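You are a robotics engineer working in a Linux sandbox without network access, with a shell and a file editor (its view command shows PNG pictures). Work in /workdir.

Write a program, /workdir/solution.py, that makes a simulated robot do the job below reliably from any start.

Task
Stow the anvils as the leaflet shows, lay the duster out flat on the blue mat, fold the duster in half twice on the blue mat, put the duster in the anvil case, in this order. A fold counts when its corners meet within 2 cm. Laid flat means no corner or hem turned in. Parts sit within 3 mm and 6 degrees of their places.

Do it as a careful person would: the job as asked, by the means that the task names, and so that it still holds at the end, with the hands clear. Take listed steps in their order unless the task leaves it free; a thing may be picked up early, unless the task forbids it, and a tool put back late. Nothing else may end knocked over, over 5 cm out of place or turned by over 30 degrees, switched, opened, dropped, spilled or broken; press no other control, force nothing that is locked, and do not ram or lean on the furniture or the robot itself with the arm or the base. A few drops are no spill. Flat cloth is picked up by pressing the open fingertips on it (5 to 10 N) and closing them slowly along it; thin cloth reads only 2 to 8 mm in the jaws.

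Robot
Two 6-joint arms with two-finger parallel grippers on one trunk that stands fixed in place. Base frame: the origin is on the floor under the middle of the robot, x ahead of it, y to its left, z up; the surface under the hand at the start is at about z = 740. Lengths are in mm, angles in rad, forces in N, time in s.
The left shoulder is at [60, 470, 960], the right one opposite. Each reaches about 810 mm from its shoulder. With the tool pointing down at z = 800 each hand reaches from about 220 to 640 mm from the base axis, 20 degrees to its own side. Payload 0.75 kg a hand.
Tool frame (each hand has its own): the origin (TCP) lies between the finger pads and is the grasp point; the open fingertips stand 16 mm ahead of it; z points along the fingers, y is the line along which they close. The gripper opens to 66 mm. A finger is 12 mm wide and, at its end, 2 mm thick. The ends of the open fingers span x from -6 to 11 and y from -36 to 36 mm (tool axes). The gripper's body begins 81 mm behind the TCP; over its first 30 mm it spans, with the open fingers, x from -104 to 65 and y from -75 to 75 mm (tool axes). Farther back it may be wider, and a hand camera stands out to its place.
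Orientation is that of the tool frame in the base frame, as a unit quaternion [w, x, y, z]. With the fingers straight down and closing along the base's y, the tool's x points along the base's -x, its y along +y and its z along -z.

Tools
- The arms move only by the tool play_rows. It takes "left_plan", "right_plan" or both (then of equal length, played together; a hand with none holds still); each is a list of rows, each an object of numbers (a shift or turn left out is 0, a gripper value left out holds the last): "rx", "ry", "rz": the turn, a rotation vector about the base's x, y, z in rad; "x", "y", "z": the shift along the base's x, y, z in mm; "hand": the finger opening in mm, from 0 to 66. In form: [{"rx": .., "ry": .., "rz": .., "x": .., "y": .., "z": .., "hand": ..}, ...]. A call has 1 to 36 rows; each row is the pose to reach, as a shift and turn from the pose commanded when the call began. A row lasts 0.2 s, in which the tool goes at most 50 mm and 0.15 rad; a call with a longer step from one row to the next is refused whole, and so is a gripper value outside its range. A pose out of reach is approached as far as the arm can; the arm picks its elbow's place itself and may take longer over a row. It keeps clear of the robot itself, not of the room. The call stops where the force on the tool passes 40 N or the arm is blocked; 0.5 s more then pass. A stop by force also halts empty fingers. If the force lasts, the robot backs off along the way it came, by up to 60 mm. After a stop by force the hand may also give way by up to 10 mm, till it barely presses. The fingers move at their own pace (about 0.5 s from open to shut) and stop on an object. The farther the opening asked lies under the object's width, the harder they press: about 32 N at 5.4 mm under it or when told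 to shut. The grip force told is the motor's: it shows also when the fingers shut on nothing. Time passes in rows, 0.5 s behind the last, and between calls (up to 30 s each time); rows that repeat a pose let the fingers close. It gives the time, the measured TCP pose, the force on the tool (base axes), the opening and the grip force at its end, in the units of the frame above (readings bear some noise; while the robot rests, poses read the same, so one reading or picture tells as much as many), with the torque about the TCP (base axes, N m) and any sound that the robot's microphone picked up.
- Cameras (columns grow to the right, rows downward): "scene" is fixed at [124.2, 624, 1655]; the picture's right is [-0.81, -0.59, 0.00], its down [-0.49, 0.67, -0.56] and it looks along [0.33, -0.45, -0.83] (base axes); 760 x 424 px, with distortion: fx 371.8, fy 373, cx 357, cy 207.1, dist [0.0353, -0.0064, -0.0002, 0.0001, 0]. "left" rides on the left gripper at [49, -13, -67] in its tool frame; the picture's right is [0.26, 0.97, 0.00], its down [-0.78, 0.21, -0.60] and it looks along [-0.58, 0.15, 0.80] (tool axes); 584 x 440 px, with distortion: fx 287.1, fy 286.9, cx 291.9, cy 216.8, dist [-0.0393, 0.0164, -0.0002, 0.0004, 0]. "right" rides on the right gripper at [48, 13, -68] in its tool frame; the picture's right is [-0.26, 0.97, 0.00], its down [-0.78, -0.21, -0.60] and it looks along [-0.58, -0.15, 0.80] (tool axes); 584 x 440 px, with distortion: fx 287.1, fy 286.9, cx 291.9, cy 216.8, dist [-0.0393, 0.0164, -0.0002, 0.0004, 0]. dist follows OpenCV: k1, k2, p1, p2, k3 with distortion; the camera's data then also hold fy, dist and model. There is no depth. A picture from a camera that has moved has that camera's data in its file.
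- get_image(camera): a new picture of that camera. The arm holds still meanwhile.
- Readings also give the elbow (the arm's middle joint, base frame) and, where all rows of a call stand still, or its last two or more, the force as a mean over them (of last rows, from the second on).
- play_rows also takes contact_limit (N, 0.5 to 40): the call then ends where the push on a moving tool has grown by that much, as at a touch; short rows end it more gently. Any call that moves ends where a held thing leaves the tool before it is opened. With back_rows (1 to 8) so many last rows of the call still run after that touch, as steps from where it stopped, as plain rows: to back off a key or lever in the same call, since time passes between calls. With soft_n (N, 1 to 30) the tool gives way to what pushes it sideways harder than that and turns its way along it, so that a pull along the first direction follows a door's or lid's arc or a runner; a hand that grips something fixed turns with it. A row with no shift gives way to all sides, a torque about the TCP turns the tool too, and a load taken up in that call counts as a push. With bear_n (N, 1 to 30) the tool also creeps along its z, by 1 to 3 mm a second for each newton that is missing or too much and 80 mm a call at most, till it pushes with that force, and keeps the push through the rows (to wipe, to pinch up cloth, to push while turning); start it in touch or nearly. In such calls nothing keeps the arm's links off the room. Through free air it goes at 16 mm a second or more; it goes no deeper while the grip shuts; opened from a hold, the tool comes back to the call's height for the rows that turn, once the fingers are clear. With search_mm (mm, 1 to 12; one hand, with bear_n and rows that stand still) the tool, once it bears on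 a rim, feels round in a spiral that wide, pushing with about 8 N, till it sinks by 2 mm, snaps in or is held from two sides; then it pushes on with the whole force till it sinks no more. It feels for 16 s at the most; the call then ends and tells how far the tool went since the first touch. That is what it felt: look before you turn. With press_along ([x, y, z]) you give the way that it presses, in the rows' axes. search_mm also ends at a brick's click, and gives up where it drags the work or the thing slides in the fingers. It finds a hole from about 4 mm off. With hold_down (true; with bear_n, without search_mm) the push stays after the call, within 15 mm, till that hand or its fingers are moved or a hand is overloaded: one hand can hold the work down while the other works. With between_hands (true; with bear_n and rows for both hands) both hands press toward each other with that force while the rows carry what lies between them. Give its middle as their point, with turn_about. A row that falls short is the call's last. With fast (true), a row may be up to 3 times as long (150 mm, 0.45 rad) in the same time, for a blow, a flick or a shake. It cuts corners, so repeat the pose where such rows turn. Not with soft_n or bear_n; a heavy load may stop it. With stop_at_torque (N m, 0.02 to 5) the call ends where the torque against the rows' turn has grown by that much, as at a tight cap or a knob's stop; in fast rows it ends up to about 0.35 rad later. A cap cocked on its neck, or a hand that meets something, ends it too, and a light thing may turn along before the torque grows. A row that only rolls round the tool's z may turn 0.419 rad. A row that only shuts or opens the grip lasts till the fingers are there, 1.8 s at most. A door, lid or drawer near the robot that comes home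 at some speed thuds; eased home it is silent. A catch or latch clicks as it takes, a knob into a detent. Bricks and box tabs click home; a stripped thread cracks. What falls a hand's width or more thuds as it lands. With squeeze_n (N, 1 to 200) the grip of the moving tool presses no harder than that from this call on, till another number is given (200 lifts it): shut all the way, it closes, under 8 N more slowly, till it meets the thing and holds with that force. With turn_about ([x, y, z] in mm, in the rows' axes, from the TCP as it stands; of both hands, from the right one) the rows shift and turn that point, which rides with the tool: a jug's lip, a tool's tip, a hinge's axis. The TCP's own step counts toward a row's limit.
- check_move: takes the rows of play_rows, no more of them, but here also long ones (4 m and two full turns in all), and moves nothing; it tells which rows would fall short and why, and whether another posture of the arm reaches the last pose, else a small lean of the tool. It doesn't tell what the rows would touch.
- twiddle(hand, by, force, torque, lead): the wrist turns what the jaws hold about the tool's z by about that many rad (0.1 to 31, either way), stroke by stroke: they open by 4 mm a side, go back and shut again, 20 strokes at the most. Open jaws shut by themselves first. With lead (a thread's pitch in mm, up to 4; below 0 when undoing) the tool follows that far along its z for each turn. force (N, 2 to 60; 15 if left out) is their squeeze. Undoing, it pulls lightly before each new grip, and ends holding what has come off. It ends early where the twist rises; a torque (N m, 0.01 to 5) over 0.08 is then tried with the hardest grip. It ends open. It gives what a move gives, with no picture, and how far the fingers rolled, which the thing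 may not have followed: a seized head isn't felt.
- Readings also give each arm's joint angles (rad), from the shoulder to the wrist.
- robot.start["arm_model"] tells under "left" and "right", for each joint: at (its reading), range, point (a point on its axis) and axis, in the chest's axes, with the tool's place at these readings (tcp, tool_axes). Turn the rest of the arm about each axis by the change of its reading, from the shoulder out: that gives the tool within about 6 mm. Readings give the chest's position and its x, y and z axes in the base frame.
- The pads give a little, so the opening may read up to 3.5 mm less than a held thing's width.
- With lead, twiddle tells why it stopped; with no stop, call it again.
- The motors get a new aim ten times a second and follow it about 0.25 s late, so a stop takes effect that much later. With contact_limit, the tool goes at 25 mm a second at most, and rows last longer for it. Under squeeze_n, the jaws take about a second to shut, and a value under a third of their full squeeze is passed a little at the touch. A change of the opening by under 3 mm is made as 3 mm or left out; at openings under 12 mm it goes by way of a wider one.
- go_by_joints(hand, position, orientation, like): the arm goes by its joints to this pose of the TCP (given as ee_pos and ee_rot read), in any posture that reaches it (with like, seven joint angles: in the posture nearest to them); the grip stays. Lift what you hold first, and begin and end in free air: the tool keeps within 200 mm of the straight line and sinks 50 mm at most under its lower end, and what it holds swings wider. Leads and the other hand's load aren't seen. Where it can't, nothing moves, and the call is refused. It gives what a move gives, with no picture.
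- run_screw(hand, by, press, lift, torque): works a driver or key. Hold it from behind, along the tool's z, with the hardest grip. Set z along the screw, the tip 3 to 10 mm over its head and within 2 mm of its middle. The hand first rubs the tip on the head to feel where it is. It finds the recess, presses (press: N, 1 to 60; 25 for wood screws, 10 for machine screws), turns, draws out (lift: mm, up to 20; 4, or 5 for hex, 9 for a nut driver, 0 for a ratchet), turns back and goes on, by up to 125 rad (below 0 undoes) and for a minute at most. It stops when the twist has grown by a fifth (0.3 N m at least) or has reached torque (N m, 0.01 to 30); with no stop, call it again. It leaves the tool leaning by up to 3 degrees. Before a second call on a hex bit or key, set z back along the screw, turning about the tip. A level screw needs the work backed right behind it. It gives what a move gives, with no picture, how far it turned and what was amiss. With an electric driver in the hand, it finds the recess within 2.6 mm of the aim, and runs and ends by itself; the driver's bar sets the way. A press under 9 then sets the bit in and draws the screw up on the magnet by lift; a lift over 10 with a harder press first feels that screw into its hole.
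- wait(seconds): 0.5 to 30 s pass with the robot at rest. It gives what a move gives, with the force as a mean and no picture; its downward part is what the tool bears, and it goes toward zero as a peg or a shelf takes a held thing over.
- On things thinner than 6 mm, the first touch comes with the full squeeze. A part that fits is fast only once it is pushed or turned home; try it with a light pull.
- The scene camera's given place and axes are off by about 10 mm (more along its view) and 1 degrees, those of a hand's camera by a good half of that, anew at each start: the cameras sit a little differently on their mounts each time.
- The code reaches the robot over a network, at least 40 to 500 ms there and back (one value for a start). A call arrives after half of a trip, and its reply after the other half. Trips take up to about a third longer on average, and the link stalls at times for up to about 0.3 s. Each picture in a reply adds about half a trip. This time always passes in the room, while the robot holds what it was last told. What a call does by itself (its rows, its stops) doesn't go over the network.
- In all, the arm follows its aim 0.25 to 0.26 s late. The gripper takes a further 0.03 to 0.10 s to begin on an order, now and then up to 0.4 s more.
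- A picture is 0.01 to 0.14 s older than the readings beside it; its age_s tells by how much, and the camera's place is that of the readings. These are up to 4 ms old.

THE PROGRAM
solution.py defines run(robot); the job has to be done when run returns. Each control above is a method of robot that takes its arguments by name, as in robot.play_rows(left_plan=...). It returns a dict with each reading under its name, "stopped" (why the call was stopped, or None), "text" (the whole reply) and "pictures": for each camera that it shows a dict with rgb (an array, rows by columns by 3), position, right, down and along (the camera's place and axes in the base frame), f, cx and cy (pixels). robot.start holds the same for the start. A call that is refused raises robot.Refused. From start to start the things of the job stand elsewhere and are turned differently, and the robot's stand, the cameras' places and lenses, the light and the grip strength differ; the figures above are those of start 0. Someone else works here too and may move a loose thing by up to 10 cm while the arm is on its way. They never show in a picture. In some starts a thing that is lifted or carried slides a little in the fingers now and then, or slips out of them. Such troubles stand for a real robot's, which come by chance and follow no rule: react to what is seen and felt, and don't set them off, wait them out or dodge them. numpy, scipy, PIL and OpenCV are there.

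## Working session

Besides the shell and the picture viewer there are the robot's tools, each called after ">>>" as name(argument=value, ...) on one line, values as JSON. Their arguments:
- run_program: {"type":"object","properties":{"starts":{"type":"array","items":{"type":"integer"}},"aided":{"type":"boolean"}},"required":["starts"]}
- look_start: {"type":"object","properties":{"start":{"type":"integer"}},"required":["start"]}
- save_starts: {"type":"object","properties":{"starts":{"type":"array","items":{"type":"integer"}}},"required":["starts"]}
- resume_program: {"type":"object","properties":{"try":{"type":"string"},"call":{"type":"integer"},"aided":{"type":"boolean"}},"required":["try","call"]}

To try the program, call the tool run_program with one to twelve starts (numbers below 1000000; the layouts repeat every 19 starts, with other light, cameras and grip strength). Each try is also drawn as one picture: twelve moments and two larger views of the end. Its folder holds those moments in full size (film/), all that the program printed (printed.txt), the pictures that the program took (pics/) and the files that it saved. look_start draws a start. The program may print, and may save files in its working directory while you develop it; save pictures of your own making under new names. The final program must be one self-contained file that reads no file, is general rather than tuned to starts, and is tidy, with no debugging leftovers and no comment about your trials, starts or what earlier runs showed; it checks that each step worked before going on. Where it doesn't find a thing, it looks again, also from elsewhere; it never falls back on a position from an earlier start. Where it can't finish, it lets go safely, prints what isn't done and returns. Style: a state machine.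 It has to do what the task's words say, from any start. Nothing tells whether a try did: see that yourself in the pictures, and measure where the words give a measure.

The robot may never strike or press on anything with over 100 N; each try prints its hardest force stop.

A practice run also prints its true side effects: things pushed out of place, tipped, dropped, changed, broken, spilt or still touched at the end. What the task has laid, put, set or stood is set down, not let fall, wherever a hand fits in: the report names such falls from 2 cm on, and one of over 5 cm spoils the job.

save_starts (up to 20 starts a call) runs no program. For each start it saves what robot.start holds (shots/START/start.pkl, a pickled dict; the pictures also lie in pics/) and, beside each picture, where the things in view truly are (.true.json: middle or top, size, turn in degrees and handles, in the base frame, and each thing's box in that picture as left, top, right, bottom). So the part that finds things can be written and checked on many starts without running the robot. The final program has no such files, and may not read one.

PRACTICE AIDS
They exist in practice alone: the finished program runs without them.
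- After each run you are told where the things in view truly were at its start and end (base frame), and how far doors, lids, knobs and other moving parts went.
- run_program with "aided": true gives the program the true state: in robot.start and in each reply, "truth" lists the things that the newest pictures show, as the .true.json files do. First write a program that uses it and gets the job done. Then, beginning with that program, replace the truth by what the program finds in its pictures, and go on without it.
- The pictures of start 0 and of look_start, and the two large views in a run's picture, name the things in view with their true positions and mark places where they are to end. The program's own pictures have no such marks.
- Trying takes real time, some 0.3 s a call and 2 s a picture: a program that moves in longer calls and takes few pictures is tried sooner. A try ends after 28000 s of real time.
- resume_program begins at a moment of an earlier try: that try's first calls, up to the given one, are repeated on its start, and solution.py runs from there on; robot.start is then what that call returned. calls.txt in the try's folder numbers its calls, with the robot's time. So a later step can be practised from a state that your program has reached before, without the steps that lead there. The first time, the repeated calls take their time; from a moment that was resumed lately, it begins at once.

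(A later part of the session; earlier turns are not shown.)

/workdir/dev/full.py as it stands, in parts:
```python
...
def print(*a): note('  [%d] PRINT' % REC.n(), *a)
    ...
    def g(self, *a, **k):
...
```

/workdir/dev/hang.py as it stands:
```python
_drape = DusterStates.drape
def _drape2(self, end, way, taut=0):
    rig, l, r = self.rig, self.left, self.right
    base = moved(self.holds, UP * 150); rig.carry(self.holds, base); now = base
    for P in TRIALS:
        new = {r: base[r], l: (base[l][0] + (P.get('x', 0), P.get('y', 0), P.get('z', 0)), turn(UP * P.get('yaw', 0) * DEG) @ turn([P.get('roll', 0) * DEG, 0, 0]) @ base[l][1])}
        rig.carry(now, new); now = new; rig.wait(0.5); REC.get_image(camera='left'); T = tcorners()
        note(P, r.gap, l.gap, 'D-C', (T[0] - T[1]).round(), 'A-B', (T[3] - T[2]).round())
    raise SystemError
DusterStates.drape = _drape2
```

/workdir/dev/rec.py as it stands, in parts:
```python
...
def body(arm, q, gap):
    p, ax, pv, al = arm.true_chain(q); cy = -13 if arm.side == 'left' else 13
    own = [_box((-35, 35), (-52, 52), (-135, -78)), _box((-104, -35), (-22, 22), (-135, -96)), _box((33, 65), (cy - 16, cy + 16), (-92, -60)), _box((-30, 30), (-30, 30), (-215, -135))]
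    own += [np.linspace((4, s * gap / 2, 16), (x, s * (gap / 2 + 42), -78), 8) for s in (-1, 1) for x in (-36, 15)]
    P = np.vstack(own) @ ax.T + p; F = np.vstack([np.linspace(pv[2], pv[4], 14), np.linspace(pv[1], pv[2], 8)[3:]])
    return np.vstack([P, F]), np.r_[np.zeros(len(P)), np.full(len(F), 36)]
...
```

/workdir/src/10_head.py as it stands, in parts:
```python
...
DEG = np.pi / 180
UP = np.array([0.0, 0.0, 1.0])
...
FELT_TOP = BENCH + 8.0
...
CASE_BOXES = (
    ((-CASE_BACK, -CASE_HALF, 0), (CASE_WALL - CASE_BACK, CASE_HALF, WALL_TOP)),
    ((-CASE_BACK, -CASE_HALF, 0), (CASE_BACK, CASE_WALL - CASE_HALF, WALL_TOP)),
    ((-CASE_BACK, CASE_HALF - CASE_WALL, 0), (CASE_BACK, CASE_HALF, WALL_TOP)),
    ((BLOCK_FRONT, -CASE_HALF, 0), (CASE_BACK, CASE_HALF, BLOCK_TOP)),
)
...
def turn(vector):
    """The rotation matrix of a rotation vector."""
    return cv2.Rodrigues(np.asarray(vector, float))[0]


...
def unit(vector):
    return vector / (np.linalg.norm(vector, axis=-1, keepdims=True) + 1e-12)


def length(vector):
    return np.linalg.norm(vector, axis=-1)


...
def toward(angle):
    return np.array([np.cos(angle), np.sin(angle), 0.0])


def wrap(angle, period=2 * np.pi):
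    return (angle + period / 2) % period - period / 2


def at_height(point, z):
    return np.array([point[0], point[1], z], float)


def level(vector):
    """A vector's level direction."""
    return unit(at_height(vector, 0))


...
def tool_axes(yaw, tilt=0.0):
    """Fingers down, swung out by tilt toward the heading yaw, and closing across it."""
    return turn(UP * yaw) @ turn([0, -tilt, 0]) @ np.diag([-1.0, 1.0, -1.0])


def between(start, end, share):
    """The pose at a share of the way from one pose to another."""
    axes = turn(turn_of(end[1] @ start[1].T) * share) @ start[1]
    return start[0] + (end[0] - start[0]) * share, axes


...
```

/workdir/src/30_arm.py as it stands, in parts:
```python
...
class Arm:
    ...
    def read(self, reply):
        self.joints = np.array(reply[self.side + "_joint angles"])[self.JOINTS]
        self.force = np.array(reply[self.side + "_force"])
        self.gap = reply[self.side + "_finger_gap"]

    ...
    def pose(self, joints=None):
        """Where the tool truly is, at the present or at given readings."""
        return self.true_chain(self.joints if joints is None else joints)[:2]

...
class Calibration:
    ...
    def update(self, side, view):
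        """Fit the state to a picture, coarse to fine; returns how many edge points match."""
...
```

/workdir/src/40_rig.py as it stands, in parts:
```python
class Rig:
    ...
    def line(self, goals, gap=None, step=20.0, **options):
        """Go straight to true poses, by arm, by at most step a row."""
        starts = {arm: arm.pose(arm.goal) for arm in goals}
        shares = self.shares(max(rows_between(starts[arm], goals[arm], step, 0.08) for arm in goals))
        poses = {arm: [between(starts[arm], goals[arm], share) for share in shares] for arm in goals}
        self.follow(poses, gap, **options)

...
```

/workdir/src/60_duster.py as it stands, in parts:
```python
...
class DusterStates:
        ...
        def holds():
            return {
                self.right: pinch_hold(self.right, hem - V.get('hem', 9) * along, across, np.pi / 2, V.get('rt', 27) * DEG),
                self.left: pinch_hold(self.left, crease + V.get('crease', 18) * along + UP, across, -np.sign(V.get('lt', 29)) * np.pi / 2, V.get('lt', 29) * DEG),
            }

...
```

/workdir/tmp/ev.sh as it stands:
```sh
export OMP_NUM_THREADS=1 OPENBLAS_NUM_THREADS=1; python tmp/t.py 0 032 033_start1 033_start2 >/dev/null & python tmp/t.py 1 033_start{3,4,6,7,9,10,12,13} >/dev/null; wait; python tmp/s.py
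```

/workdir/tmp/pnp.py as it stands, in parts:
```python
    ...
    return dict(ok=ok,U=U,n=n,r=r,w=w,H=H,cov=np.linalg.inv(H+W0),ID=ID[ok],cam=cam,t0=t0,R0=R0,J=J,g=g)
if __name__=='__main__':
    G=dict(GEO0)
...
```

```bash
cd /workdir; for d in runs/03[789]* runs/04[012456]*; do echo "${d#runs/} $(head -1 $d/trace.txt | cut -c1-90) | $(grep -B2 'second_fold' $d/trace.txt | tail -3 | sed 's/\[[^]]*\]//g; s/ slid//; s/second_fold.*MAX/MAX/' | tr -s ' \n' ' ' | cut -c1-90)"; done; python top.py 220 0.8 9 037:second 038:second 039:second 040:second 041:second 042:second 044:second 045:second 046:second
```

```text
037_start0 9 flat [282. 280. 284. 284.] 77.6 [ 479. -245.] -18 top 0  |  pinched r4.3 l3.5 hangs r3.9 l2.0 125 MAX 25 
037_start1 9 flat [231. 279. 211. 277.] 62.1 [ 486. -356.] 1 top 1  | 
037_start10 9 flat [283. 279. 284. 280.] 77.3 [ 518. -274.] 7 top 0  | 
037_start13 9 flat [178. 280. 275. 302.] 63.3 [ 536. -388.] -20 top 1  |  pinched r3.4 l4.0 hangs r3.1 l1.9 111 MAX 22 
037_start18 9 flat [210. 279. 284. 289.] 72.0 [ 453. -321.] -27 top 0  | 
037_start2 9 flat [228. 278. 269. 284.] 70.0 [ 549. -337.] -3 top 0  |  pinched r3.5 l2.0 hangs r3.5 l2.0 107 MAX 23 
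037_start5 9 flat [280. 281. 283. 280.] 77.4 [ 428. -396.] 0 top 0  |  pinched r3.8 l4.0 hangs r3.7 l1.9 136 MAX 36 
037_start7 9 flat [280. 279. 249. 279.] 74.9 [ 463. -333.] 6 top 0  | 
038_start0 9 flat [284. 279. 284. 280.] [401. 395.] 77.5 [ 479. -246.] -18 top 0  |  pinched r6.2 l2.3 hangs r2.0 l2.3 110 MAX 150 
038_start13 9 flat [179. 280. 275. 301.] [397. 332.] 63.5 [ 536. -389.] -20 top 1  |  pinched r2.7 l2.7 hangs r2.1 l2.7 103 MAX 138 
038_start18 9 flat [210. 281. 283. 289.] [402. 346.] 71.9 [ 453. -322.] -27 top 0  |  pinched r2.2 l2.7 hangs r2.2 l2.5 146 MAX 116 
038_start3 9 flat [281. 282. 261. 281.] [384. 397.] 76.6 [ 539. -206.] 22 top 0  |  pinched r2.4 l2.4 hangs r2.4 l2.4 103 MAX 69 
038_start5 9 flat [282. 280. 283. 280.] [401. 395.] 77.3 [ 428. -397.] 0 top 0  |  pinched r3.7 l2.4 hangs r2.2 l2.4 93 MAX 142 
038_start7 9 flat [282. 280. 250. 278.] [376. 395.] 75.0 [ 463. -332.] 6 top 0  |  pinched r2.5 l2.0 hangs r2.3 l2.0 122 MAX 63 
039_start0 ('037_start0', 107) {'skew': 0, 'taut': 0} |  pinched r3.9 l2.0 hangs r3.9 l2.0 32 MAX 31 
040_start0 ('037_start0', 107) {'end': 495, 'sweep2': ((215, 140), (135, 106), (85, 68), (35, 28), (0 |  pinched r3.5 l3.1 hangs r3.1 l2.3 19 MAX 18 
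041_start0 ('037_start0', 107) {} |  PRINT Hitch in stow_duster: the fingers hold no cloth 41 let_go check_second_fold 43 MAX 
042_start0 ('037_start0', 107) {} | 
044_start1 layout 1 | 
044_start14 layout 14 off=0 taut=9 |  pinched r2.1 l2.1 hangs r2.1 l2.1 94 MAX 26 
044_start2 layout 2 crease=15 | 
044_start3 layout 3 off=0 | 
044_start5 layout 5 taut=9 |  pinched r4.5 l3.2 hangs r4.2 l1.9 97 MAX 22 
044_start6 layout 6 off=0 crease=15 |  pinched r2.0 l3.1 hangs r2.0 l2.4 128 MAX 40 
044_start8 layout 8 crease=24 |  pinched r3.2 l3.2 hangs r2.8 l2.4 126 MAX 60 
044_start9 layout 9 crease=15 |  pinched r2.4 l2.2 hangs r2.4 l2.2 115 MAX 20 
045_start0 ('037_start0', 107) {'film': 1, 'crease': 7, 'shift': 0} |  pinched r3.9 l6.6 hangs r3.5 l2.0 24 MAX 24 
046_start0 ('037_start0', 107) {'film': 1, 'taut': -3} |  pinched r3.1 l4.3 hangs r3.1 l2.0 40 MAX 31 
```

View /workdir/tmp/a.png

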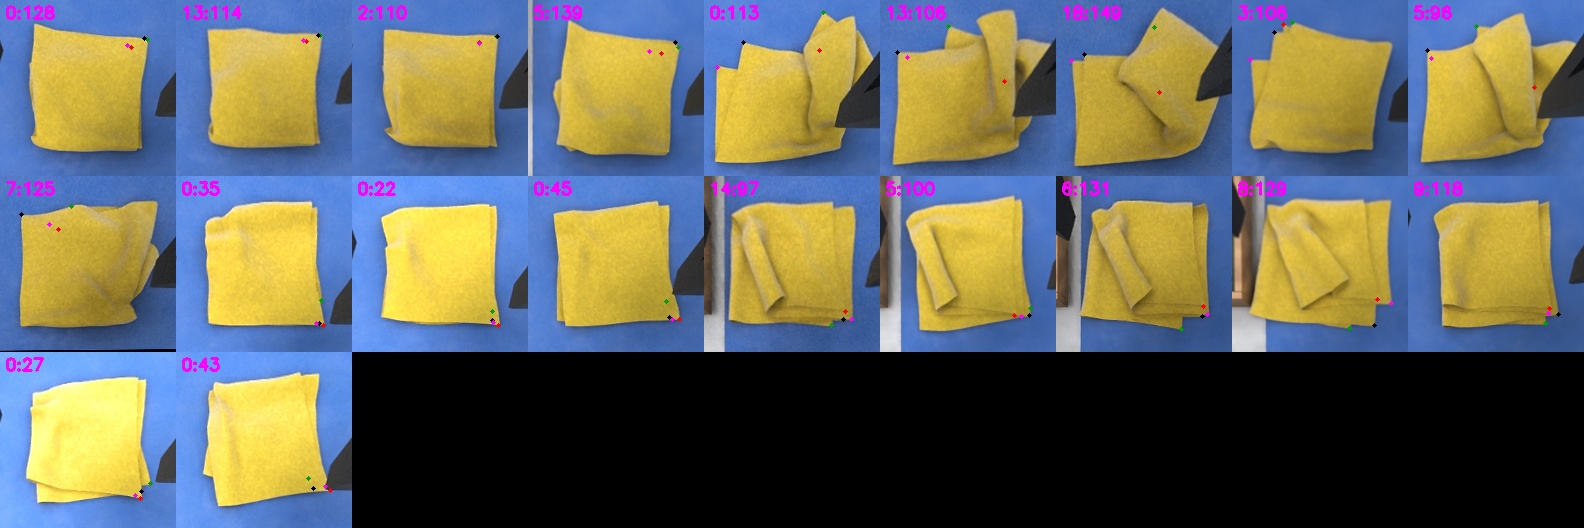

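```bash
cd /workdir; cat hang.py; which gcc g++ cc clang tcc rustc; python -c "import numba" ; python -c "import mujoco"; nproc; python hang.py 045_start0 046_start0 040_start0 043_start2 043_start17 043_start5
```

```text
import sys; sys.path.insert(0,'/workdir/dev')
from util import *
ims=[];lab=[]
for r in sys.argv[1:]:
    L=load(r); X=extra(r); n2=[int(k.split('@')[1]) for k in X if isinstance(k,str) and k.startswith('check_second')][0]
    K=[n for n,l in enumerate(L) if l[1].get('pictures')]; i=[j for j,n in enumerate(K) if n>n2][0]
    for n in (K[i-5],K[i-1],K[i-2],K[i],K[-1]):
        (c,p),=L[n][1]['pictures'].items(); ims.append(p['rgb'][0:300,72:512]); lab.append(f"{r.split('start')[-1]}:{n}{c[0]}")
sheet(ims,'/workdir/tmp/a.png',5,lab,0.75)
2which: no gcc in (/usr/local/sbin:/usr/local/bin:/usr/sbin:/usr/bin:/sbin:/bin)
which: no g++ in (/usr/local/sbin:/usr/local/bin:/usr/sbin:/usr/bin:/sbin:/bin)
which: no cc in (/usr/local/sbin:/usr/local/bin:/usr/sbin:/usr/bin:/sbin:/bin)
which: no clang in (/usr/local/sbin:/usr/local/bin:/usr/sbin:/usr/bin:/sbin:/bin)
which: no tcc in (/usr/local/sbin:/usr/local/bin:/usr/sbin:/usr/bin:/sbin:/bin)
which: no rustc in (/usr/local/sbin:/usr/local/bin:/usr/sbin:/usr/bin:/sbin:/bin)
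Traceback (most recent call last):
  File "<string>", line 1, in <module>
    import numba
ModuleNotFoundError: No module named 'numba'
```

View /workdir/tmp/a.png

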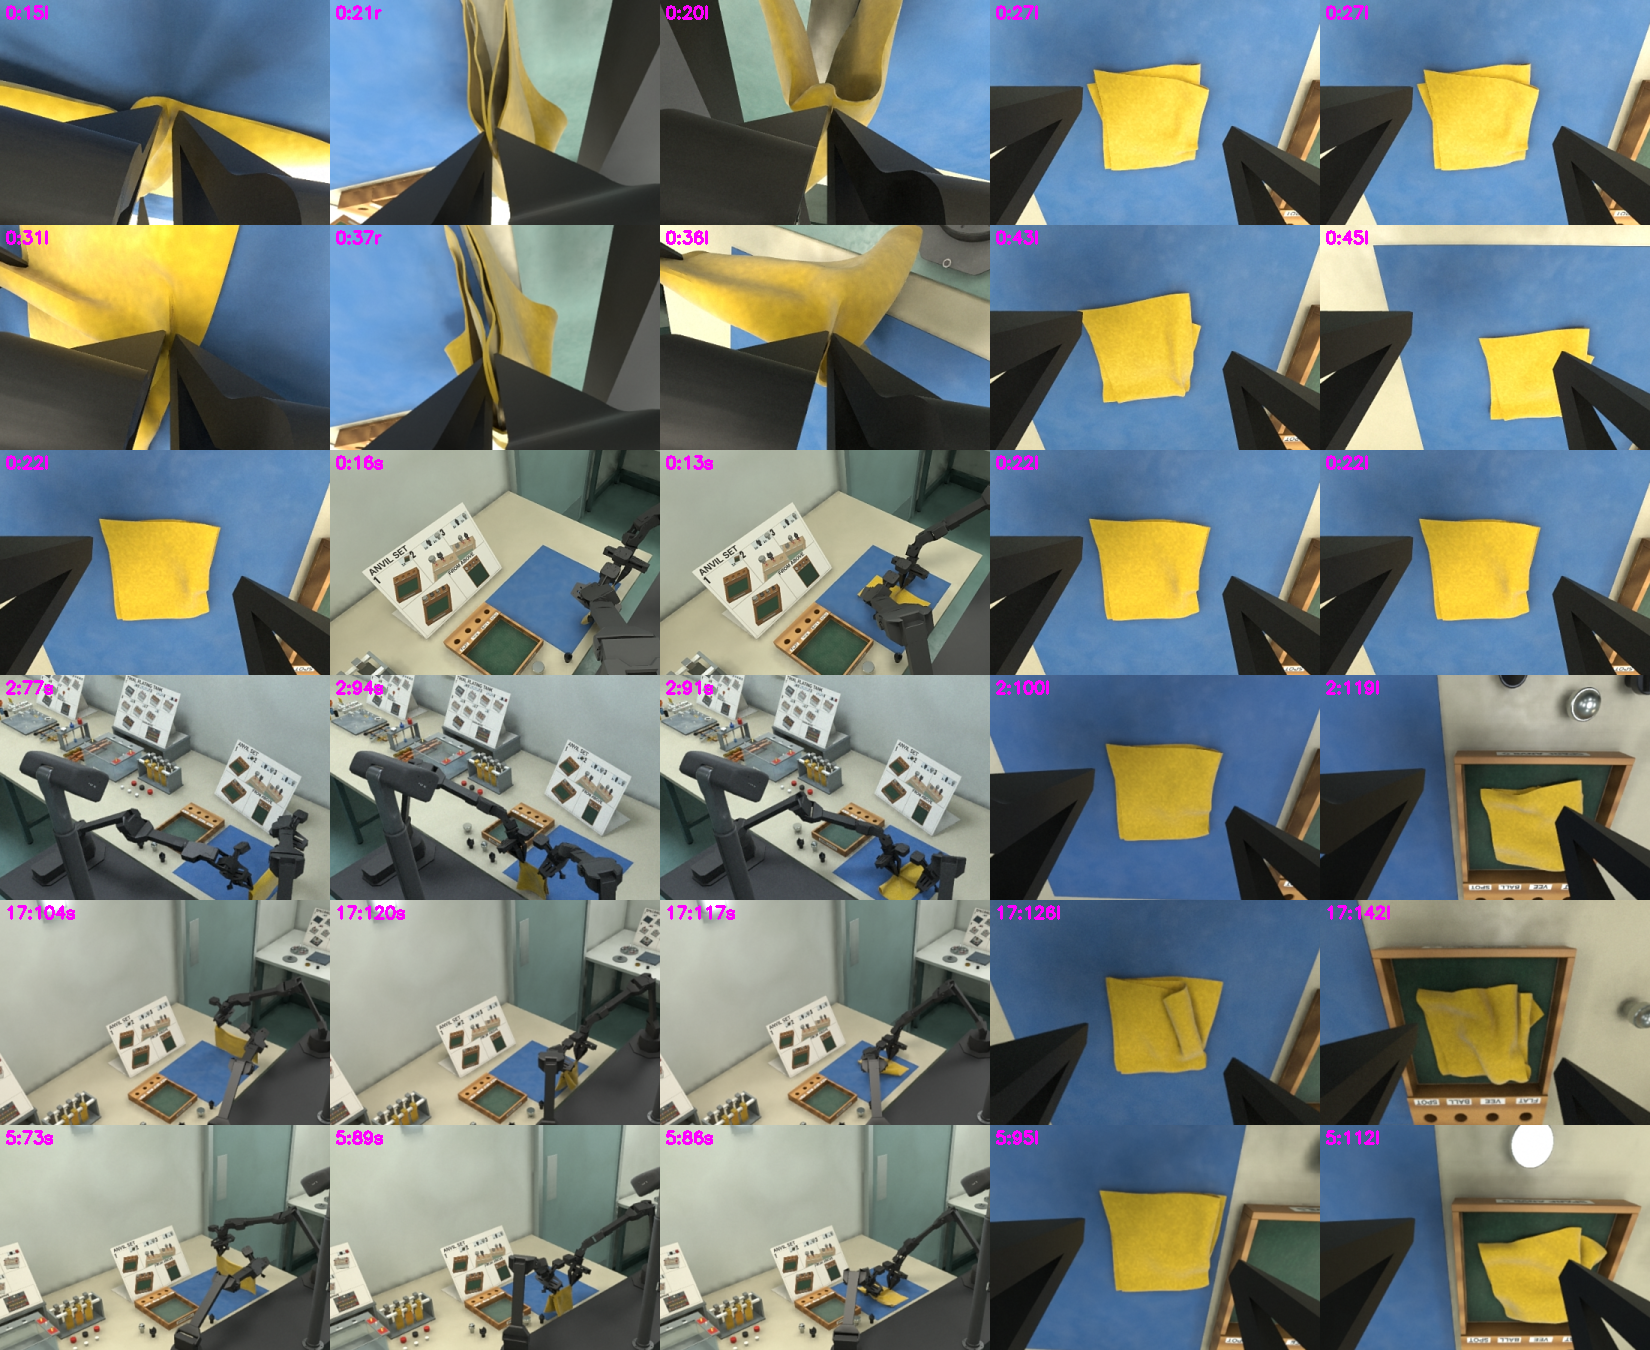

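```bash
cd /workdir; python -c "import mujoco; print(mujoco.__version__)"; free -g | head -2; lscpu | grep -E "Model name|MHz"
```

```text
3.10.0
               total        used        free      shared  buff/cache   available
Mem:               3           0           2           0           0           3
bash: lscpu: command not found
```

```bash
mkdir -p /workdir/lab && cd /workdir/lab && cat > sim.py <<'E'
import mujoco, numpy as np, cv2, time, pickle
from scipy.spatial.transform import Rotation
exec(open('/workdir/src/10_head.py').read())
np.set_printoptions(precision=1, suppress=True, linewidth=200)
N=21; SP=14.0
def xml(young=2e4, thick=1.2e-3, mass=0.016, mu_c=0.3, mu_m=0.6, mu_f=1.5, r=0.6, dt=0.002, damp=0.0, case=None, it=30, vis=0.0):
    def hand(s):
        f=''.join(f'''<body name="{s}{k}" gravcomp="1"><joint name="{s}{k}" type="slide" axis="0 {sg} 0" damping="60" armature="0.3"/>
        <geom type="mesh" mesh="f{k}" mass="0.03" friction="{mu_f}" priority="2" contype="1" conaffinity="1" solref="0.004 1" solimp="0.99 0.999 0.0005"/></body>''' for k,sg in (('a',1),('b',-1)))
        return f'''<body name="{s}m" mocap="true" pos="0 0 0.5"><body name="{s}" gravcomp="1"><inertial pos="0 0 0" mass="0.5" diaginertia=".001 .001 .001"/>
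        <joint name="{s}x" type="slide" axis="1 0 0" stiffness="1500" damping="60"/><joint name="{s}y" type="slide" axis="0 1 0" stiffness="1500" damping="60"/><joint name="{s}z" type="slide" axis="0 0 1" stiffness="1500" damping="60"/>
        <joint name="{s}r" type="ball" stiffness="200" damping="5" armature="0.02"/>{f}</body></body>'''
    mesh=lambda sg:' '.join(f'{x/1e3} {sg*y/1e3} {z/1e3}' for z,w,t in ((0,6,2),(-60,14,22)) for x in (-w,w) for y in (0,t))
    walls=''
    if case is not None:
        cx,cy=case
        for (x0,y0,z0),(x1,y1,z1) in (*CASE_BOXES,((-138,-104,0),(138,104,FELT_TOP))):
            z1-=742; walls+=f'<geom type="box" pos="{(cx+(x0+x1)/2)/1e3} {(cy+(y0+y1)/2)/1e3} {(z1-20)/2e3}" size="{(x1-x0)/2e3} {(y1-y0)/2e3} {(z1+20)/2e3}" friction="{mu_m}" priority="1" solref="0.004 1" solimp="0.99 0.999 0.0005"/>'
    return f'''<mujoco><option timestep="{dt}" solver="CG" iterations="{it}" tolerance="1e-7" integrator="implicitfast" cone="pyramidal" jacobian="sparse" viscosity="{vis}"/><size memory="200M"/>
<asset><mesh name="fa" vertex="{mesh(1)}"/><mesh name="fb" vertex="{mesh(-1)}"/></asset>
<worldbody><geom type="plane" size="2 2 .1" friction="{mu_m}" priority="1" solref="0.004 1" solimp="0.99 0.999 0.0005"/>{walls}{hand('l')}{hand('r')}
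<flexcomp name="c" type="grid" count="{N} {N} 1" spacing="{SP/1e3} {SP/1e3} {SP/1e3}" dim="2" radius="{r/1e3}" mass="{mass}" pos="0 0 {r/1e3}">
<edge equality="true" solref="0.004 1" solimp="0.95 0.99 0.001"/><elasticity young="{young}" poisson="0.2" thickness="{thick}" elastic2d="bend" damping="{damp}"/>
<contact condim="3" friction="{mu_c}" selfcollide="auto" internal="false" solref="0.004 1" solimp="0.99 0.999 0.0005"/></flexcomp></worldbody>
<equality><joint joint1="la" joint2="lb" solref="0.004 1"/><joint joint1="ra" joint2="rb" solref="0.004 1"/></equality>
<actuator>{''.join(f'<position joint="{j}" kp="6000" forcerange="-16 16"/>' for j in ('la','lb','ra','rb'))}</actuator></mujoco>'''
class Sim:
    def __init__(s, **k):
        s.m=mujoco.MjModel.from_xml_string(xml(**k)); s.d=mujoco.MjData(s.m); s.d.mocap_pos[:]=0
        s.now={'l':(np.array([0,200,300.]),tool_axes(0),40.),'r':(np.array([0,-200,300.]),tool_axes(0),40.)}
        for h in 'lr': s.put(h,*s.now[h])
        mujoco.mj_forward(s.m,s.d)
    def aim(s,h,p,ax,g):
        a=s.m.joint(h+'x').qposadr[0]; s.m.qpos_spring[a:a+3]=p/1e3; s.m.qpos_spring[a+3:a+7]=np.roll(Rotation.from_matrix(ax).as_quat(),1)
        i=0 if h=='l' else 2; s.d.ctrl[i:i+2]=g/2e3 if g>0 else -0.003; return a
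    def put(s,h,p,ax,g):
        p=np.array(p,float); a=s.aim(h,p,ax,g); s.d.qpos[a:a+7]=s.m.qpos_spring[a:a+7]; s.d.qpos[a+7:a+9]=g/2e3; s.now[h]=(p,ax,g)
    def go(s,t,**to):
        old=dict(s.now); new=dict(old)
        for h,v in to.items():
            v=list(v)+[None]*3; new[h]=tuple(old[h][i] if v[i] is None else (np.array(v[i],float) if i<2 else v[i]) for i in range(3))
        n=max(1,int(t/s.m.opt.timestep/5))
        for k in range(1,n+1):
            for h in to: s.aim(h,*between(old[h],new[h],k/n),old[h][2]+(new[h][2]-old[h][2])*k/n)
            mujoco.mj_step(s.m,s.d,5)
        s.now=new
    def by(s,v,t=None,hands='lr',speed=100,gap=None):
        v=np.array(v,float); s.go(t or length(v)/speed,**{h:(s.now[h][0]+v,None,gap) for h in hands})
    def grip(s,g,t=0.3,hands='lr'): s.go(t,**{h:(None,None,g) for h in hands}); s.go(0.15)
    def gap(s,h): a=s.m.joint(h+'a').qposadr[0]; return s.d.qpos[a:a+2].sum()*1e3
    def P(s): return s.d.flexvert_xpos.reshape(N,N,3)*1e3   # [ix, iy]
    def corners(s): P=s.P(); return np.array([P[0,0],P[-1,0],P[-1,-1],P[0,-1]])  # D C B A
    def state(s): return s.d.qpos.copy(),dict(s.now)
    def load(s,st):
        s.d.qpos[:]=st[0]; s.d.qvel[:]=0; s.now=dict(st[1])
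        for h in 'lr': s.aim(h,*s.now[h])
        mujoco.mj_forward(s.m,s.d)
    def draw(s,az=180,el=35,size=300,span=330,c=None):
        V=s.P().reshape(-1,3); T=s.m.flex_elem.reshape(-1,3); c=(V.min(0)+V.max(0))/2 if c is None else np.array(c)
        e=np.array([np.cos(az*DEG)*np.cos(el*DEG),np.sin(az*DEG)*np.cos(el*DEG),np.sin(el*DEG)]); r=unit(np.cross(UP,toward(az*DEG))); u=np.cross(e,r)
        k=2; S=size*k; W=np.c_[(V-c)@r,-(V-c)@u]*S/span+S/2; Z=(V-c)@e
        im=np.full((S,S,3),(170,120,80),np.uint8); zb=np.full((S,S),-1e9)
        for t in T:
            p=W[t]; lo=np.clip(p.min(0).astype(int),0,S); hi=np.clip(p.max(0).astype(int)+2,0,S); M=np.r_[p.T,[[1,1,1]]]
            if (hi<=lo).any() or abs(np.linalg.det(M))<1e-3: continue
            X,Y=np.meshgrid(np.arange(lo[0],hi[0]),np.arange(lo[1],hi[1])); B=np.dstack([X,Y,1+0*X])@np.linalg.inv(M).T; z=B@Z[t]
            sl=np.s_[lo[1]:hi[1],lo[0]:hi[0]]; ok=(B.min(-1)>=-0.01)&(z>zb[sl]); n=unit(np.cross(V[t[1]]-V[t[0]],V[t[2]]-V[t[0]]))
            q=((t//N).mean()>10)*1+((t%N).mean()>10)*2
            col=np.array([(90,90,255),(90,230,90),(255,130,255),(230,230,230)][q])*(0.45+0.55*abs(n@unit(e+UP+0.5*r)))*(1 if n@e>0 else 0.75)
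            im[sl][ok]=(col*np.where(B.min(-1)<0.04,0.8,1)[...,None])[ok]; zb[sl][ok]=z[ok]
        for h in 'lr':
            for f in 'ab':
                b=s.d.body(h+f); p=np.array([b.xpos*1e3,b.xpos*1e3-30*b.xmat.reshape(3,3)[:,2]]); w=(np.c_[(p-c)@r,-(p-c)@u]*S/span+S/2).astype(int); cv2.line(im,tuple(w[0].tolist()),tuple(w[1].tolist()),(0,0,0),2)
        return cv2.resize(im,(size,size),interpolation=cv2.INTER_AREA)
def sheet(ims,cols,name='/workdir/tmp/a.png'):
    ims=list(ims)+[0*ims[0]]*(-len(ims)%cols); cv2.imwrite(name,np.vstack([np.hstack(ims[i:i+cols]) for i in range(0,len(ims),cols)]))
def low(ax): return 6*abs(ax[2,0])
def pinch(s,holds,gap=36,force=5):
    for h,(p,ax) in holds.items(): s.put(h,at_height(p,25),ax,gap)
    s.go(0.4,**{h:(at_height(p,1+low(ax)-force/1.5),) for h,(p,ax) in holds.items()}); s.go(0.15); s.grip(0,0.3,holds)
def sweep(s,way,path,speed=80,hands='lr'):
    z=lambda h,zz:zz+low(s.now[h][1])
    s.go(1.2,**{h:(at_height(s.now[h][0],z(h,path[0][1])),) for h in hands}); s.go(0.6); yield 'hang'
    for (b0,z0),(b1,z1) in zip(path,path[1:]): s.by(np.array(way)*(b0-b1)+UP*(z1-z0),speed=speed,hands=hands); yield b1
S1=((165,146),(135,116),(85,72),(35,30),(0,9)); S2=((230,140),(155,106),(105,68),(55,28),(25,12),(0,9))
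def release(s,gap=40,hands='lr'): s.grip(gap,0.3,hands); s.by((0,0,50),0.4,hands); s.go(0.3)
def fold1(s,ims=None):
    pinch(s,{'l':((-122,0,0),tool_axes(0,10*DEG)),'r':((124,0,0),tool_axes(0,20*DEG))}); print('gaps',s.gap('l'),s.gap('r'))
    if ims is not None: ims.append(s.draw(200))
    for k in sweep(s,(0,1,0),S1):
        if ims is not None and k in('hang',0): ims.append(s.draw(200))
    release(s); C=s.corners(); print('D-A',C[0]-C[3],'C-B',C[1]-C[2],'top',s.P()[...,2].max(), 'mid',s.P()[10,0]-s.P()[10,-1])
    if ims is not None: ims+=[s.draw(200),s.draw(180,89)]
if __name__=='__main__':
    t=time.time(); s=Sim(); ims=[]; fold1(s,ims); print(time.time()-t,s.d.time,s.d.ncon); sheet(ims,5)
E
OMP_NUM_THREADS=1 timeout 500 python sim.py
```

```text
gaps 0.17701308394809312 41.05367947025599
D-A [  -0.  -278.6   -1.1] C-B [   2.5 -280.2    0.6] top 7.851459162191869 mid [   7.6 -277.8    2.8]
144.83371257781982 0.022000000000000006 87WARNING: Nan, Inf or huge value in QACC at DOF 56. The simulation is unstable. Time = 0.0340.
```

View /workdir/tmp/a.png

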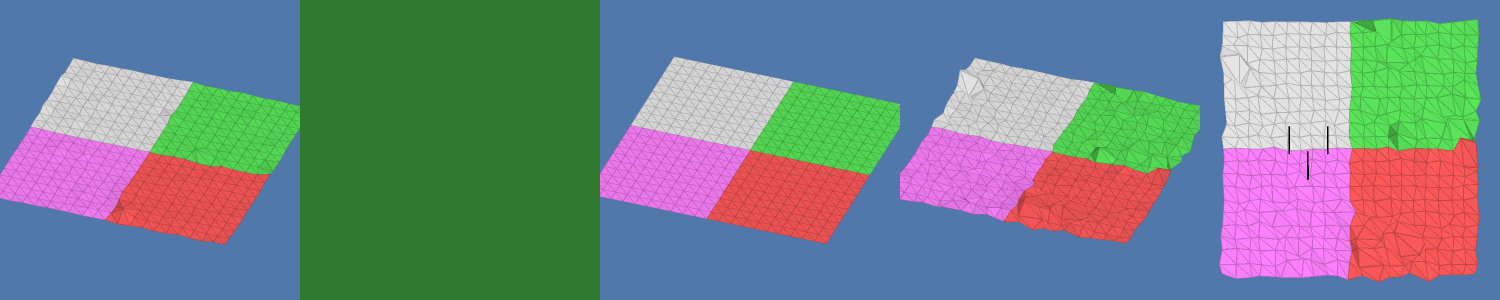

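```bash
cd /workdir/lab && cat > sim.py <<'E'
import os; os.environ['OMP_NUM_THREADS']=os.environ['OPENBLAS_NUM_THREADS']='1'
import numpy as np, cv2, time, pickle, copy, sys
import scipy.sparse as sp
from scipy.spatial import cKDTree
exec(open('/workdir/src/10_head.py').read())
np.set_printoptions(precision=0, suppress=True, linewidth=200)
N=21; SP=14.0; H=1.2; DT=0.001
ID=np.arange(N*N).reshape(N,N)
def dot(a,b): return np.einsum('ij,ij->i',a,b)
def cross(a,b): return np.c_[a[:,1]*b[:,2]-a[:,2]*b[:,1],a[:,2]*b[:,0]-a[:,0]*b[:,2],a[:,0]*b[:,1]-a[:,1]*b[:,0]]
class Sim:
    def __init__(s, kb=1.0, mu_c=0.3, mu_m=0.6, diag=0, drag=4.0, seed=0, shear=1.0):
        s.kb,s.mu_c,s.mu_m,s.drag,s.shear=kb*9810*SP,mu_c,mu_m,drag,shear
        a,b,c,d=ID[:-1,:-1],ID[1:,:-1],ID[1:,1:],ID[:-1,1:]
        if diag: a,b,c,d=b,c,d,a
        s.T=np.r_[np.dstack([a,b,c]).reshape(-1,3),np.dstack([a,c,d]).reshape(-1,3)]
        G=[(ID[k:-1:2],ID[k+1::2]) for k in(0,1)]+[(ID[:,k:-1:2],ID[:,k+1::2]) for k in(0,1)]+[(a[k::2],c[k::2]) for k in(0,1)]
        s.G=[(i.ravel(),j.ravel(),SP*(1 if k<4 else 2**.5),1 if k<4 else shear) for k,(i,j) in enumerate(G)]
        s.E=np.vstack([np.c_[g[0],g[1]] for g in s.G]); op={}
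        for t in s.T:
            for k in range(3): op[t[k],t[(k+1)%3]]=t[(k+2)%3]
        s.B=np.array([(i,j,op[i,j],op[j,i]) for i,j in s.E if (i,j) in op and (j,i) in op]); s.th=np.zeros(len(s.B))
        s.SB=sp.csr_matrix((np.ones(s.B.size),(s.B.T.ravel(),np.arange(s.B.size))),(N*N,s.B.size))
        s.rng=np.random.default_rng(seed); g=(np.arange(N)-10)*SP
        s.x=np.c_[np.repeat(g,N),np.tile(g,N),H/2+s.rng.random(N*N)*0.05]; s.v=0*s.x; s.n=0; s.pins={}; s.pose={}; s.xb=None; s.floor=None
    def P(s): return s.x.reshape(N,N,3)
    def corners(s): P=s.P(); return np.array([P[0,0],P[-1,0],P[-1,-1],P[0,-1]])  # D C B A
    def vt(s,I):
        p,a,b,c=(s.x[I[:,k]] for k in range(4)); u,v,w=b-a,c-a,p-a
        uu,uv,vv,wu,wv=dot(u,u),dot(u,v),dot(v,v),dot(w,u),dot(w,v); D=uu*vv-uv*uv
        bb,cc=(vv*wu-uv*wv)/D,(uu*wv-uv*wu)/D; W=np.c_[1-bb-cc,bb,cc]; ins=W.min(1)>-0.02; W=np.maximum(W,0); W/=W.sum(1)[:,None]
        return np.c_[np.ones(len(I)),-W],w-W[:,1:2]*u-W[:,2:]*v,ins
    def ee(s,I):
        p,q,a,b=(s.x[I[:,k]] for k in range(4)); u,v,r=q-p,b-a,p-a
        A,E,F,C,Bb=dot(u,u),dot(v,v),dot(v,r),dot(u,r),dot(u,v)
        t1=np.clip((Bb*F-C*E+5)/(A*E-Bb*Bb+10),0,1); t2=np.clip((Bb*t1+F)/E,0,1); t1=np.clip((Bb*t2-C)/A,0,1)
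        return np.c_[1-t1,t1,t2-1,-t2],r+t1[:,None]*u-t2[:,None]*v,np.ones(len(I),bool)
    def broad(s):
        x=s.x; m=cKDTree(x).sparse_distance_matrix(cKDTree(x[s.T].mean(1)),13,output_type='ndarray'); I=np.c_[m['i'],s.T[m['j']]]; I=I[(I[:,:1]!=I[:,1:]).all(1)]
        s.VT=I[length(s.vt(I)[1])<5.5]
        pr=cKDTree(x[s.E].mean(1)).query_pairs(17,output_type='ndarray'); I=np.c_[s.E[pr[:,0]],s.E[pr[:,1]]]
        I=I[(I[:,0]!=I[:,2])&(I[:,0]!=I[:,3])&(I[:,1]!=I[:,2])&(I[:,1]!=I[:,3])]; s.EE=I[length(s.ee(I)[1])<5.5]; s.xb=x.copy()
    def narrow(s):
        if s.xb is None or abs(s.x-s.xb).max()>3: s.broad()
        W,r,ok=(np.concatenate(z) for z in zip(s.vt(s.VT),s.ee(s.EE))); I=np.r_[s.VT,s.EE]; d=np.sqrt(dot(r,r)); ok&=d<H+1.2
        I,W,s.nrm=I[ok],W[ok],r[ok]/(d[ok,None]+1e-9); s.W=sp.csr_matrix((W.ravel(),I.ravel(),np.arange(len(I)+1)*4),(len(I),N*N)); s.WT=s.W.T.tocsr(); s.A=abs(s.W); s.AT=abs(s.WT); s.xn=s.x.copy()
    def bend(s):
        a,b,c,d=(s.x[s.B[:,k]] for k in range(4)); e=b-a; n1,n2=cross(e,c-a),cross(d-a,e); L=np.sqrt(dot(e,e))
        th=np.arctan2(dot(cross(n2,n1),e)/L,dot(n1,n2)); dth=wrap(th-s.th); s.th=s.th+dth
        g1,g2=n1*(L/dot(n1,n1))[:,None],n2*(L/dot(n2,n2))[:,None]; t1,t2=(dot(c-a,e)/L**2)[:,None],(dot(d-a,e)/L**2)[:,None]
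        k=(-s.kb*(L/SP)**2*(s.th+2.0*dth))[:,None]; g1,g2=g1*k,g2*k
        s.f=s.SB@np.r_[-(1-t1)*g1-(1-t2)*g2,-t1*g1-t2*g2,g1,g2]; s.f[:,2]-=9810
    def step(s,idx,tgt,w):
        if s.n%3==0: s.bend()
        if s.n==0 or abs(s.x-s.xn).max()>0.6: s.narrow()
        s.n+=1; x0=s.x; x=x0+np.clip(s.v*(1-s.drag*DT)+s.f*DT,-600,600)*DT; x[idx]=tgt
        for (i,j,L,k),(wi,wj) in zip(s.G,w):
            xi,xj=x[i],x[j]; d=xj-xi; d*=(k-k*L/np.sqrt(dot(d,d)))[:,None]; x[i]=xi+wi*d; x[j]=xj-wj*d
        if s.W.shape[0]:
            r=s.W@x; pen=np.maximum(H-dot(r,s.nrm),0); act=pen>0
            if act.any():
                t=r-s.W@x0; t-=dot(t,s.nrm)[:,None]*s.nrm; t*=np.minimum(1,s.mu_c*pen/(np.sqrt(dot(t,t))+1e-9))[:,None]
                x+=s.WT@((np.minimum(pen,0.1)[:,None]*s.nrm-t)*(1/np.maximum(s.A@(s.AT@act.astype(float)),1))[:,None])
        fl=H/2 if s.floor is None else s.floor(x)+H/2
        pen=np.maximum(fl-x[:,2],0); t=(x-x0)[:,:2]; x[:,:2]-=t*np.minimum(1,s.mu_m*pen/(np.sqrt(dot(t,t))+1e-9))[:,None]; x[:,2]+=pen
        x[idx]=tgt; s.v=(x-x0)/DT; s.x=x
    def hold(s,h,nodes,point,axes):
        nodes=np.ravel(nodes); s.pose[h]=(np.array(point,float),axes); s.pins[h]=(nodes,(s.x[nodes]-point)@axes)
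    def go(s,t,local={},**to):
        n=max(1,int(t/DT/10)); idx=np.concatenate([p[0] for p in s.pins.values()]+[np.zeros(0,int)]); m=np.ones(N*N); m[idx]=0
        w=[((m[i]/(m[i]+m[j]+1e-9))[:,None],(m[j]/(m[i]+m[j]+1e-9))[:,None]) for i,j,_,_ in s.G]
        def at(u):
            o=[np.zeros((0,3))]
            for h,(_,loc) in s.pins.items(): p,ax=between(s.pose[h],to.get(h,s.pose[h]),u); o.append((loc+(local.get(h,loc)-loc)*u)@ax.T+p)
            return np.vstack(o)
        a=at(0)
        for k in range(1,n+1):
            b=at(k/n)
            for u in range(1,11): s.step(idx,a+(b-a)*(u/10),w)
            a=b
        s.pose.update(to)
        for h in local: s.pins[h]=(s.pins[h][0],local[h])
    def by(s,v,speed=100,rot=(0,0,0)):
        v=np.array(v,float); s.go(max(length(v)/speed,length(np.array(rot))/1.5),**{h:(s.pose[h][0]+v,turn(rot)@s.pose[h][1]) for h in s.pins})
    def pinch(s,**H_):
        """each hand: (nodes under finger a, nodes under finger b, gap); then clamps what lies between the pads"""
        loc={}
        for h,(a,b,gap) in H_.items():
            a,b=np.ravel(a),np.ravel(b); pa,pb=s.x[a].mean(0),s.x[b].mean(0); y=level(pb-pa); s.hold(h,np.r_[a,b],at_height((pa+pb)/2,0),np.c_[np.cross(y,UP),y,UP])
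            l=s.pins[h][1].copy(); l[:,2]=np.minimum(l[:,2],2.0); loc[h]=l
        s.go(0.2,local=loc)
        for h,(a,b,gap) in H_.items():
            l=loc[h].copy(); l[:,1]=np.sign(l[:,1])*np.where((l[:,2]<1.2)&(l[:,2].max()>1.2),H/2+.1,gap/2); loc[h]=l
            o=(s.x-s.pose[h][0])@s.pose[h][1]; near=(abs(o[:,1])<8)&(abs(o[:,0])<45)&(o[:,2]>l[:,2].min()-0.6); s.v[near,2]+=200
        s.go(0.3,local=loc); s.go(0.1)
        for h,(a,b,gap) in H_.items():
            o=(s.x-s.pose[h][0])@s.pose[h][1]; l=loc[h]; ins=(abs(o[:,1])<gap/2+1)&(o[:,0]>l[:,0].min()-5)&(o[:,0]<l[:,0].max()+5)&(o[:,2]>6)
            s.hold(h,np.union1d(s.pins[h][0],np.flatnonzero(ins)),*s.pose[h])
    def release(s,t=0.7): s.pins={}; s.go(t)
    def draw(s,az=180,el=35,size=260,span=260,c=None,text=''):
        V=s.x; c=(V.min(0)+V.max(0))/2 if c is None else np.array(c)
        e=np.array([np.cos(az*DEG)*np.cos(el*DEG),np.sin(az*DEG)*np.cos(el*DEG),np.sin(el*DEG)]); r=unit(np.cross(UP,toward(az*DEG))); u=np.cross(e,r)
        S=size*2; W=np.c_[(V-c)@r,-(V-c)@u]*S/span+S/2; Z=(V-c)@e
        im=np.full((S,S,3),(170,120,80),np.uint8); zb=np.full((S,S),-1e9)
        for t in s.T:
            p=W[t]; lo=np.clip(p.min(0).astype(int),0,S); hi=np.clip(p.max(0).astype(int)+2,0,S); M=np.r_[p.T,[[1,1,1]]]
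            if (hi<=lo).any() or abs(np.linalg.det(M))<1e-3: continue
            X,Y=np.meshgrid(np.arange(lo[0],hi[0]),np.arange(lo[1],hi[1])); B=np.dstack([X,Y,1+0*X])@np.linalg.inv(M).T; z=B@Z[t]
            sl=np.s_[lo[1]:hi[1],lo[0]:hi[0]]; ok=(B.min(-1)>=-0.01)&(z>zb[sl]); n=unit(np.cross(V[t[1]]-V[t[0]],V[t[2]]-V[t[0]]))
            q=((t//N).mean()>10)*1+((t%N).mean()>10)*2
            col=np.array([(90,90,255),(90,230,90),(255,130,255),(230,230,230)][q])*(0.45+0.55*abs(n@unit(e+UP+0.5*r)))*(1 if n@e>0 else 0.8)
            im[sl][ok]=(col*np.where(B.min(-1)<0.04,0.8,1)[...,None])[ok]; zb[sl][ok]=z[ok]
        for nodes,_ in s.pins.values():
            for p in W[nodes].astype(int): cv2.circle(im,tuple(p.tolist()),3,(0,0,0),-1)
        im=cv2.resize(im,(size,size),interpolation=cv2.INTER_AREA); cv2.putText(im,str(text),(3,12),0,0.4,(0,255,255),1); return im
def sheet(ims,cols,name='/workdir/tmp/a.png'):
    ims=list(ims)+[0*ims[0]]*(-len(ims)%cols); cv2.imwrite(name,np.vstack([np.hstack(ims[i:i+cols]) for i in range(0,len(ims),cols)]))
S1=((165,146),(135,116),(85,72),(35,30),(0,9)); S2=((230,140),(155,106),(105,68),(55,28),(25,12),(0,9))
def sweep(s,way,path,speed=100):
    for (b0,z0),(b1,z1) in zip(path,path[1:]): s.by(np.array(way)*(b0-b1)+UP*(z1-z0),speed=speed)
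def fold1(s):
    s.pinch(l=(ID[1,9],ID[1,11],1.4),r=(ID[19,9],ID[19,11],1.4)); s.by((0,0,146),130); s.go(0.5); sweep(s,(0,1,0),S1); s.release(); C=s.corners()
    return 'D-A',C[0]-C[3],'C-B',C[1]-C[2],'top',s.P()[...,2].max().round(),'mid',s.P()[10,0]-s.P()[10,-1]
def pmap(f,jobs):
    from multiprocessing import Pool
    with Pool(2) as p: return p.map(f,jobs,1)
E
cat > t1.py <<'E'
from sim import *
def f(k):
    t=time.time(); s=Sim(**k); r=fold1(s); print(k,*r,round(time.time()-t)); return [s.draw(200,span=330,text=k),s.draw(180,2,span=160)]
sheet(sum(pmap(f,[dict(kb=kb,diag=d) for kb in(0.1,0.3,1.0) for d in(0,1)]),[]),6)
E
timeout 550 python t1.py
```

```text
{'kb': 0.1, 'diag': 0} D-A [ 2. -1.  1.] C-B [1. 0. 1.] top 3.0 mid [ 1.  1. -1.] 7
{'kb': 0.3, 'diag': 1} D-A [-0.  0.  1.] C-B [-2. -1.  1.] top 4.0 mid [-1.  1.  1.] 6
{'kb': 1.0, 'diag': 1} D-A [0. 2. 1.] C-B [-1.  1.  1.] top 7.0 mid [-1.  2.  1.] 5
{'kb': 0.1, 'diag': 1} D-A [-0.  0.  1.] C-B [-1. -1.  1.] top 3.0 mid [-1.  1.  1.] 7
{'kb': 0.3, 'diag': 0} D-A [ 1. -0.  1.] C-B [0. 0. 1.] top 4.0 mid [1. 1. 1.] 6
{'kb': 1.0, 'diag': 0} D-A [2. 1. 1.] C-B [0. 2. 1.] top 7.0 mid [1. 3. 1.] 5
```

View /workdir/tmp/a.png

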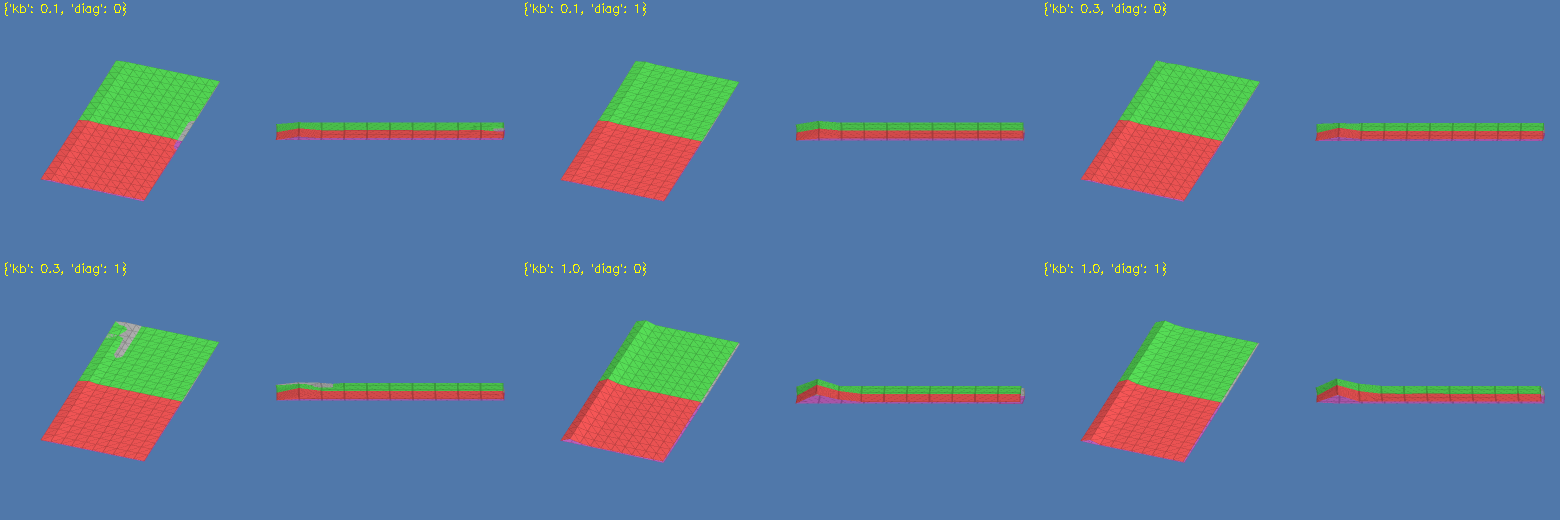

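```bash
cd /workdir/lab && cat > t1.py <<'E'
from sim import *
def f(k):
    t=time.time(); s=Sim(**k); r=fold1(s); ims=[s.draw(180,2,span=160,text=k)]; P=s.P(); r+=(P[0,9:12,1:]-[P[0,10,1],0],P[10,9:12,1:]-[P[10,10,1],0])
    s.pinch(l=(ID[9,9],ID[11,9],1.4),r=(ID[9,[0,20]],ID[11,[0,20]],3.8)); s.by((0,0,140),130); s.go(0.7); C=s.corners(); r+=('\n  hang',C[3]-C[2],C[0]-C[1],'M',*(s.P()[[0,20],10]-s.pose['l'][0]))
    ims.append(s.draw(90,25)); sweep(s,(1,0,0),S2); s.release(); C=s.corners(); ims.append(s.draw(180,89))
    print(k,*[str(x).replace('\n ','') if i<11 else x for i,x in enumerate(r)],'DCB-A',*(C[:3]-C[3])[:,:2],round(time.time()-t)); return ims
sheet(sum(pmap(f,[dict(kb=kb,diag=d) for kb in(2,3,4.5) for d in(0,1)]),[]),6)
E
timeout 550 python t1.py
```

```text
{'kb': 2, 'diag': 1} D-A [1. 0. 1.] C-B [0. 3. 1.] top 14.0 mid [1. 2. 1.] [[-13.  13.][  0.   9.][-11.   1.]] [[-12.  14.][  0.   7.][-12.   1.]]  hang [-5.  3. -0.] [-19.  -3.   2.] M [ -19.    5. -123.] [  19.    6. -124.] DCB-A [-0.  2.] [2. 2.] [0. 4.] 11
{'kb': 3, 'diag': 1} D-A [ 3. -5.  1.] C-B [2. 2. 1.] top 18.0 mid [ 3. -1.  1.] [[-14.  15.][  0.  14.][ -6.   1.]] [[-13.  18.][  0.  12.][ -8.   1.]]  hang [-5. -0.  1.] [-29.   0.  -1.] M [ -20.    5. -123.] [  24.    6. -123.] DCB-A [ 2. -2.] [ 1. -2.] [ 8. -5.] 14
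{'kb': 4.5, 'diag': 1} D-A [  8. -13.   0.] C-B [8. 2. 1.] top 22.0 mid [ 8. -6.  1.] [[-14.  19.][  0.  20.][  3.   6.]] [[-13.  22.][  0.  16.][ -3.   2.]]  hang [-12.  16.  -1.] [-60.  -8.   3.] M [ -51.   -6. -114.] [  47.    5. -118.] DCB-A [ -2. -16.] [  3. -23.] [ 10. -11.] 13
{'kb': 2, 'diag': 0} D-A [-1.  3.  1.] C-B [-2. -0.  1.] top 14.0 mid [-1.  3.  1.] [[-11.   9.][  0.   1.][-14.   1.]] [[-12.  14.][  0.   7.][-12.   1.]]  hang [-8. -3.  1.] [-18.   2.  -1.] M [ -19.    6. -124.] [  19.    6. -123.] DCB-A [-2.  4.] [0. 3.] [-1.  6.] 11
{'kb': 3, 'diag': 0} D-A [-4.  6.  1.] C-B [-6. -5.  1.] top 18.0 mid [-5.  2.  1.] [[ -9.  13.][  0.   3.][-14.   1.]] [[-12.  18.][  0.  10.][-10.   1.]]  hang [-17.  -4.   2.] [-30.   0.  -0.] M [ -21.    5. -124.] [  21.    5. -122.] DCB-A [ 3. -3.] [ 1. -2.] [ 6. -1.] 14
{'kb': 4.5, 'diag': 0} D-A [-10.   8.   0.] C-B [-11. -12.   0.] top 23.0 mid [-10.  -2.   1.] [[ -8.  17.][  0.   6.][-13.   1.]] [[-12.  23.][  0.  15.][ -5.   2.]]  hang [-29.   0.  -0.] [-45.   2.  -0.] M [ -23.    7. -122.] [  29.    5. -120.] DCB-A [-0.  0.] [ 12. -10.] [3. 2.] 14
```

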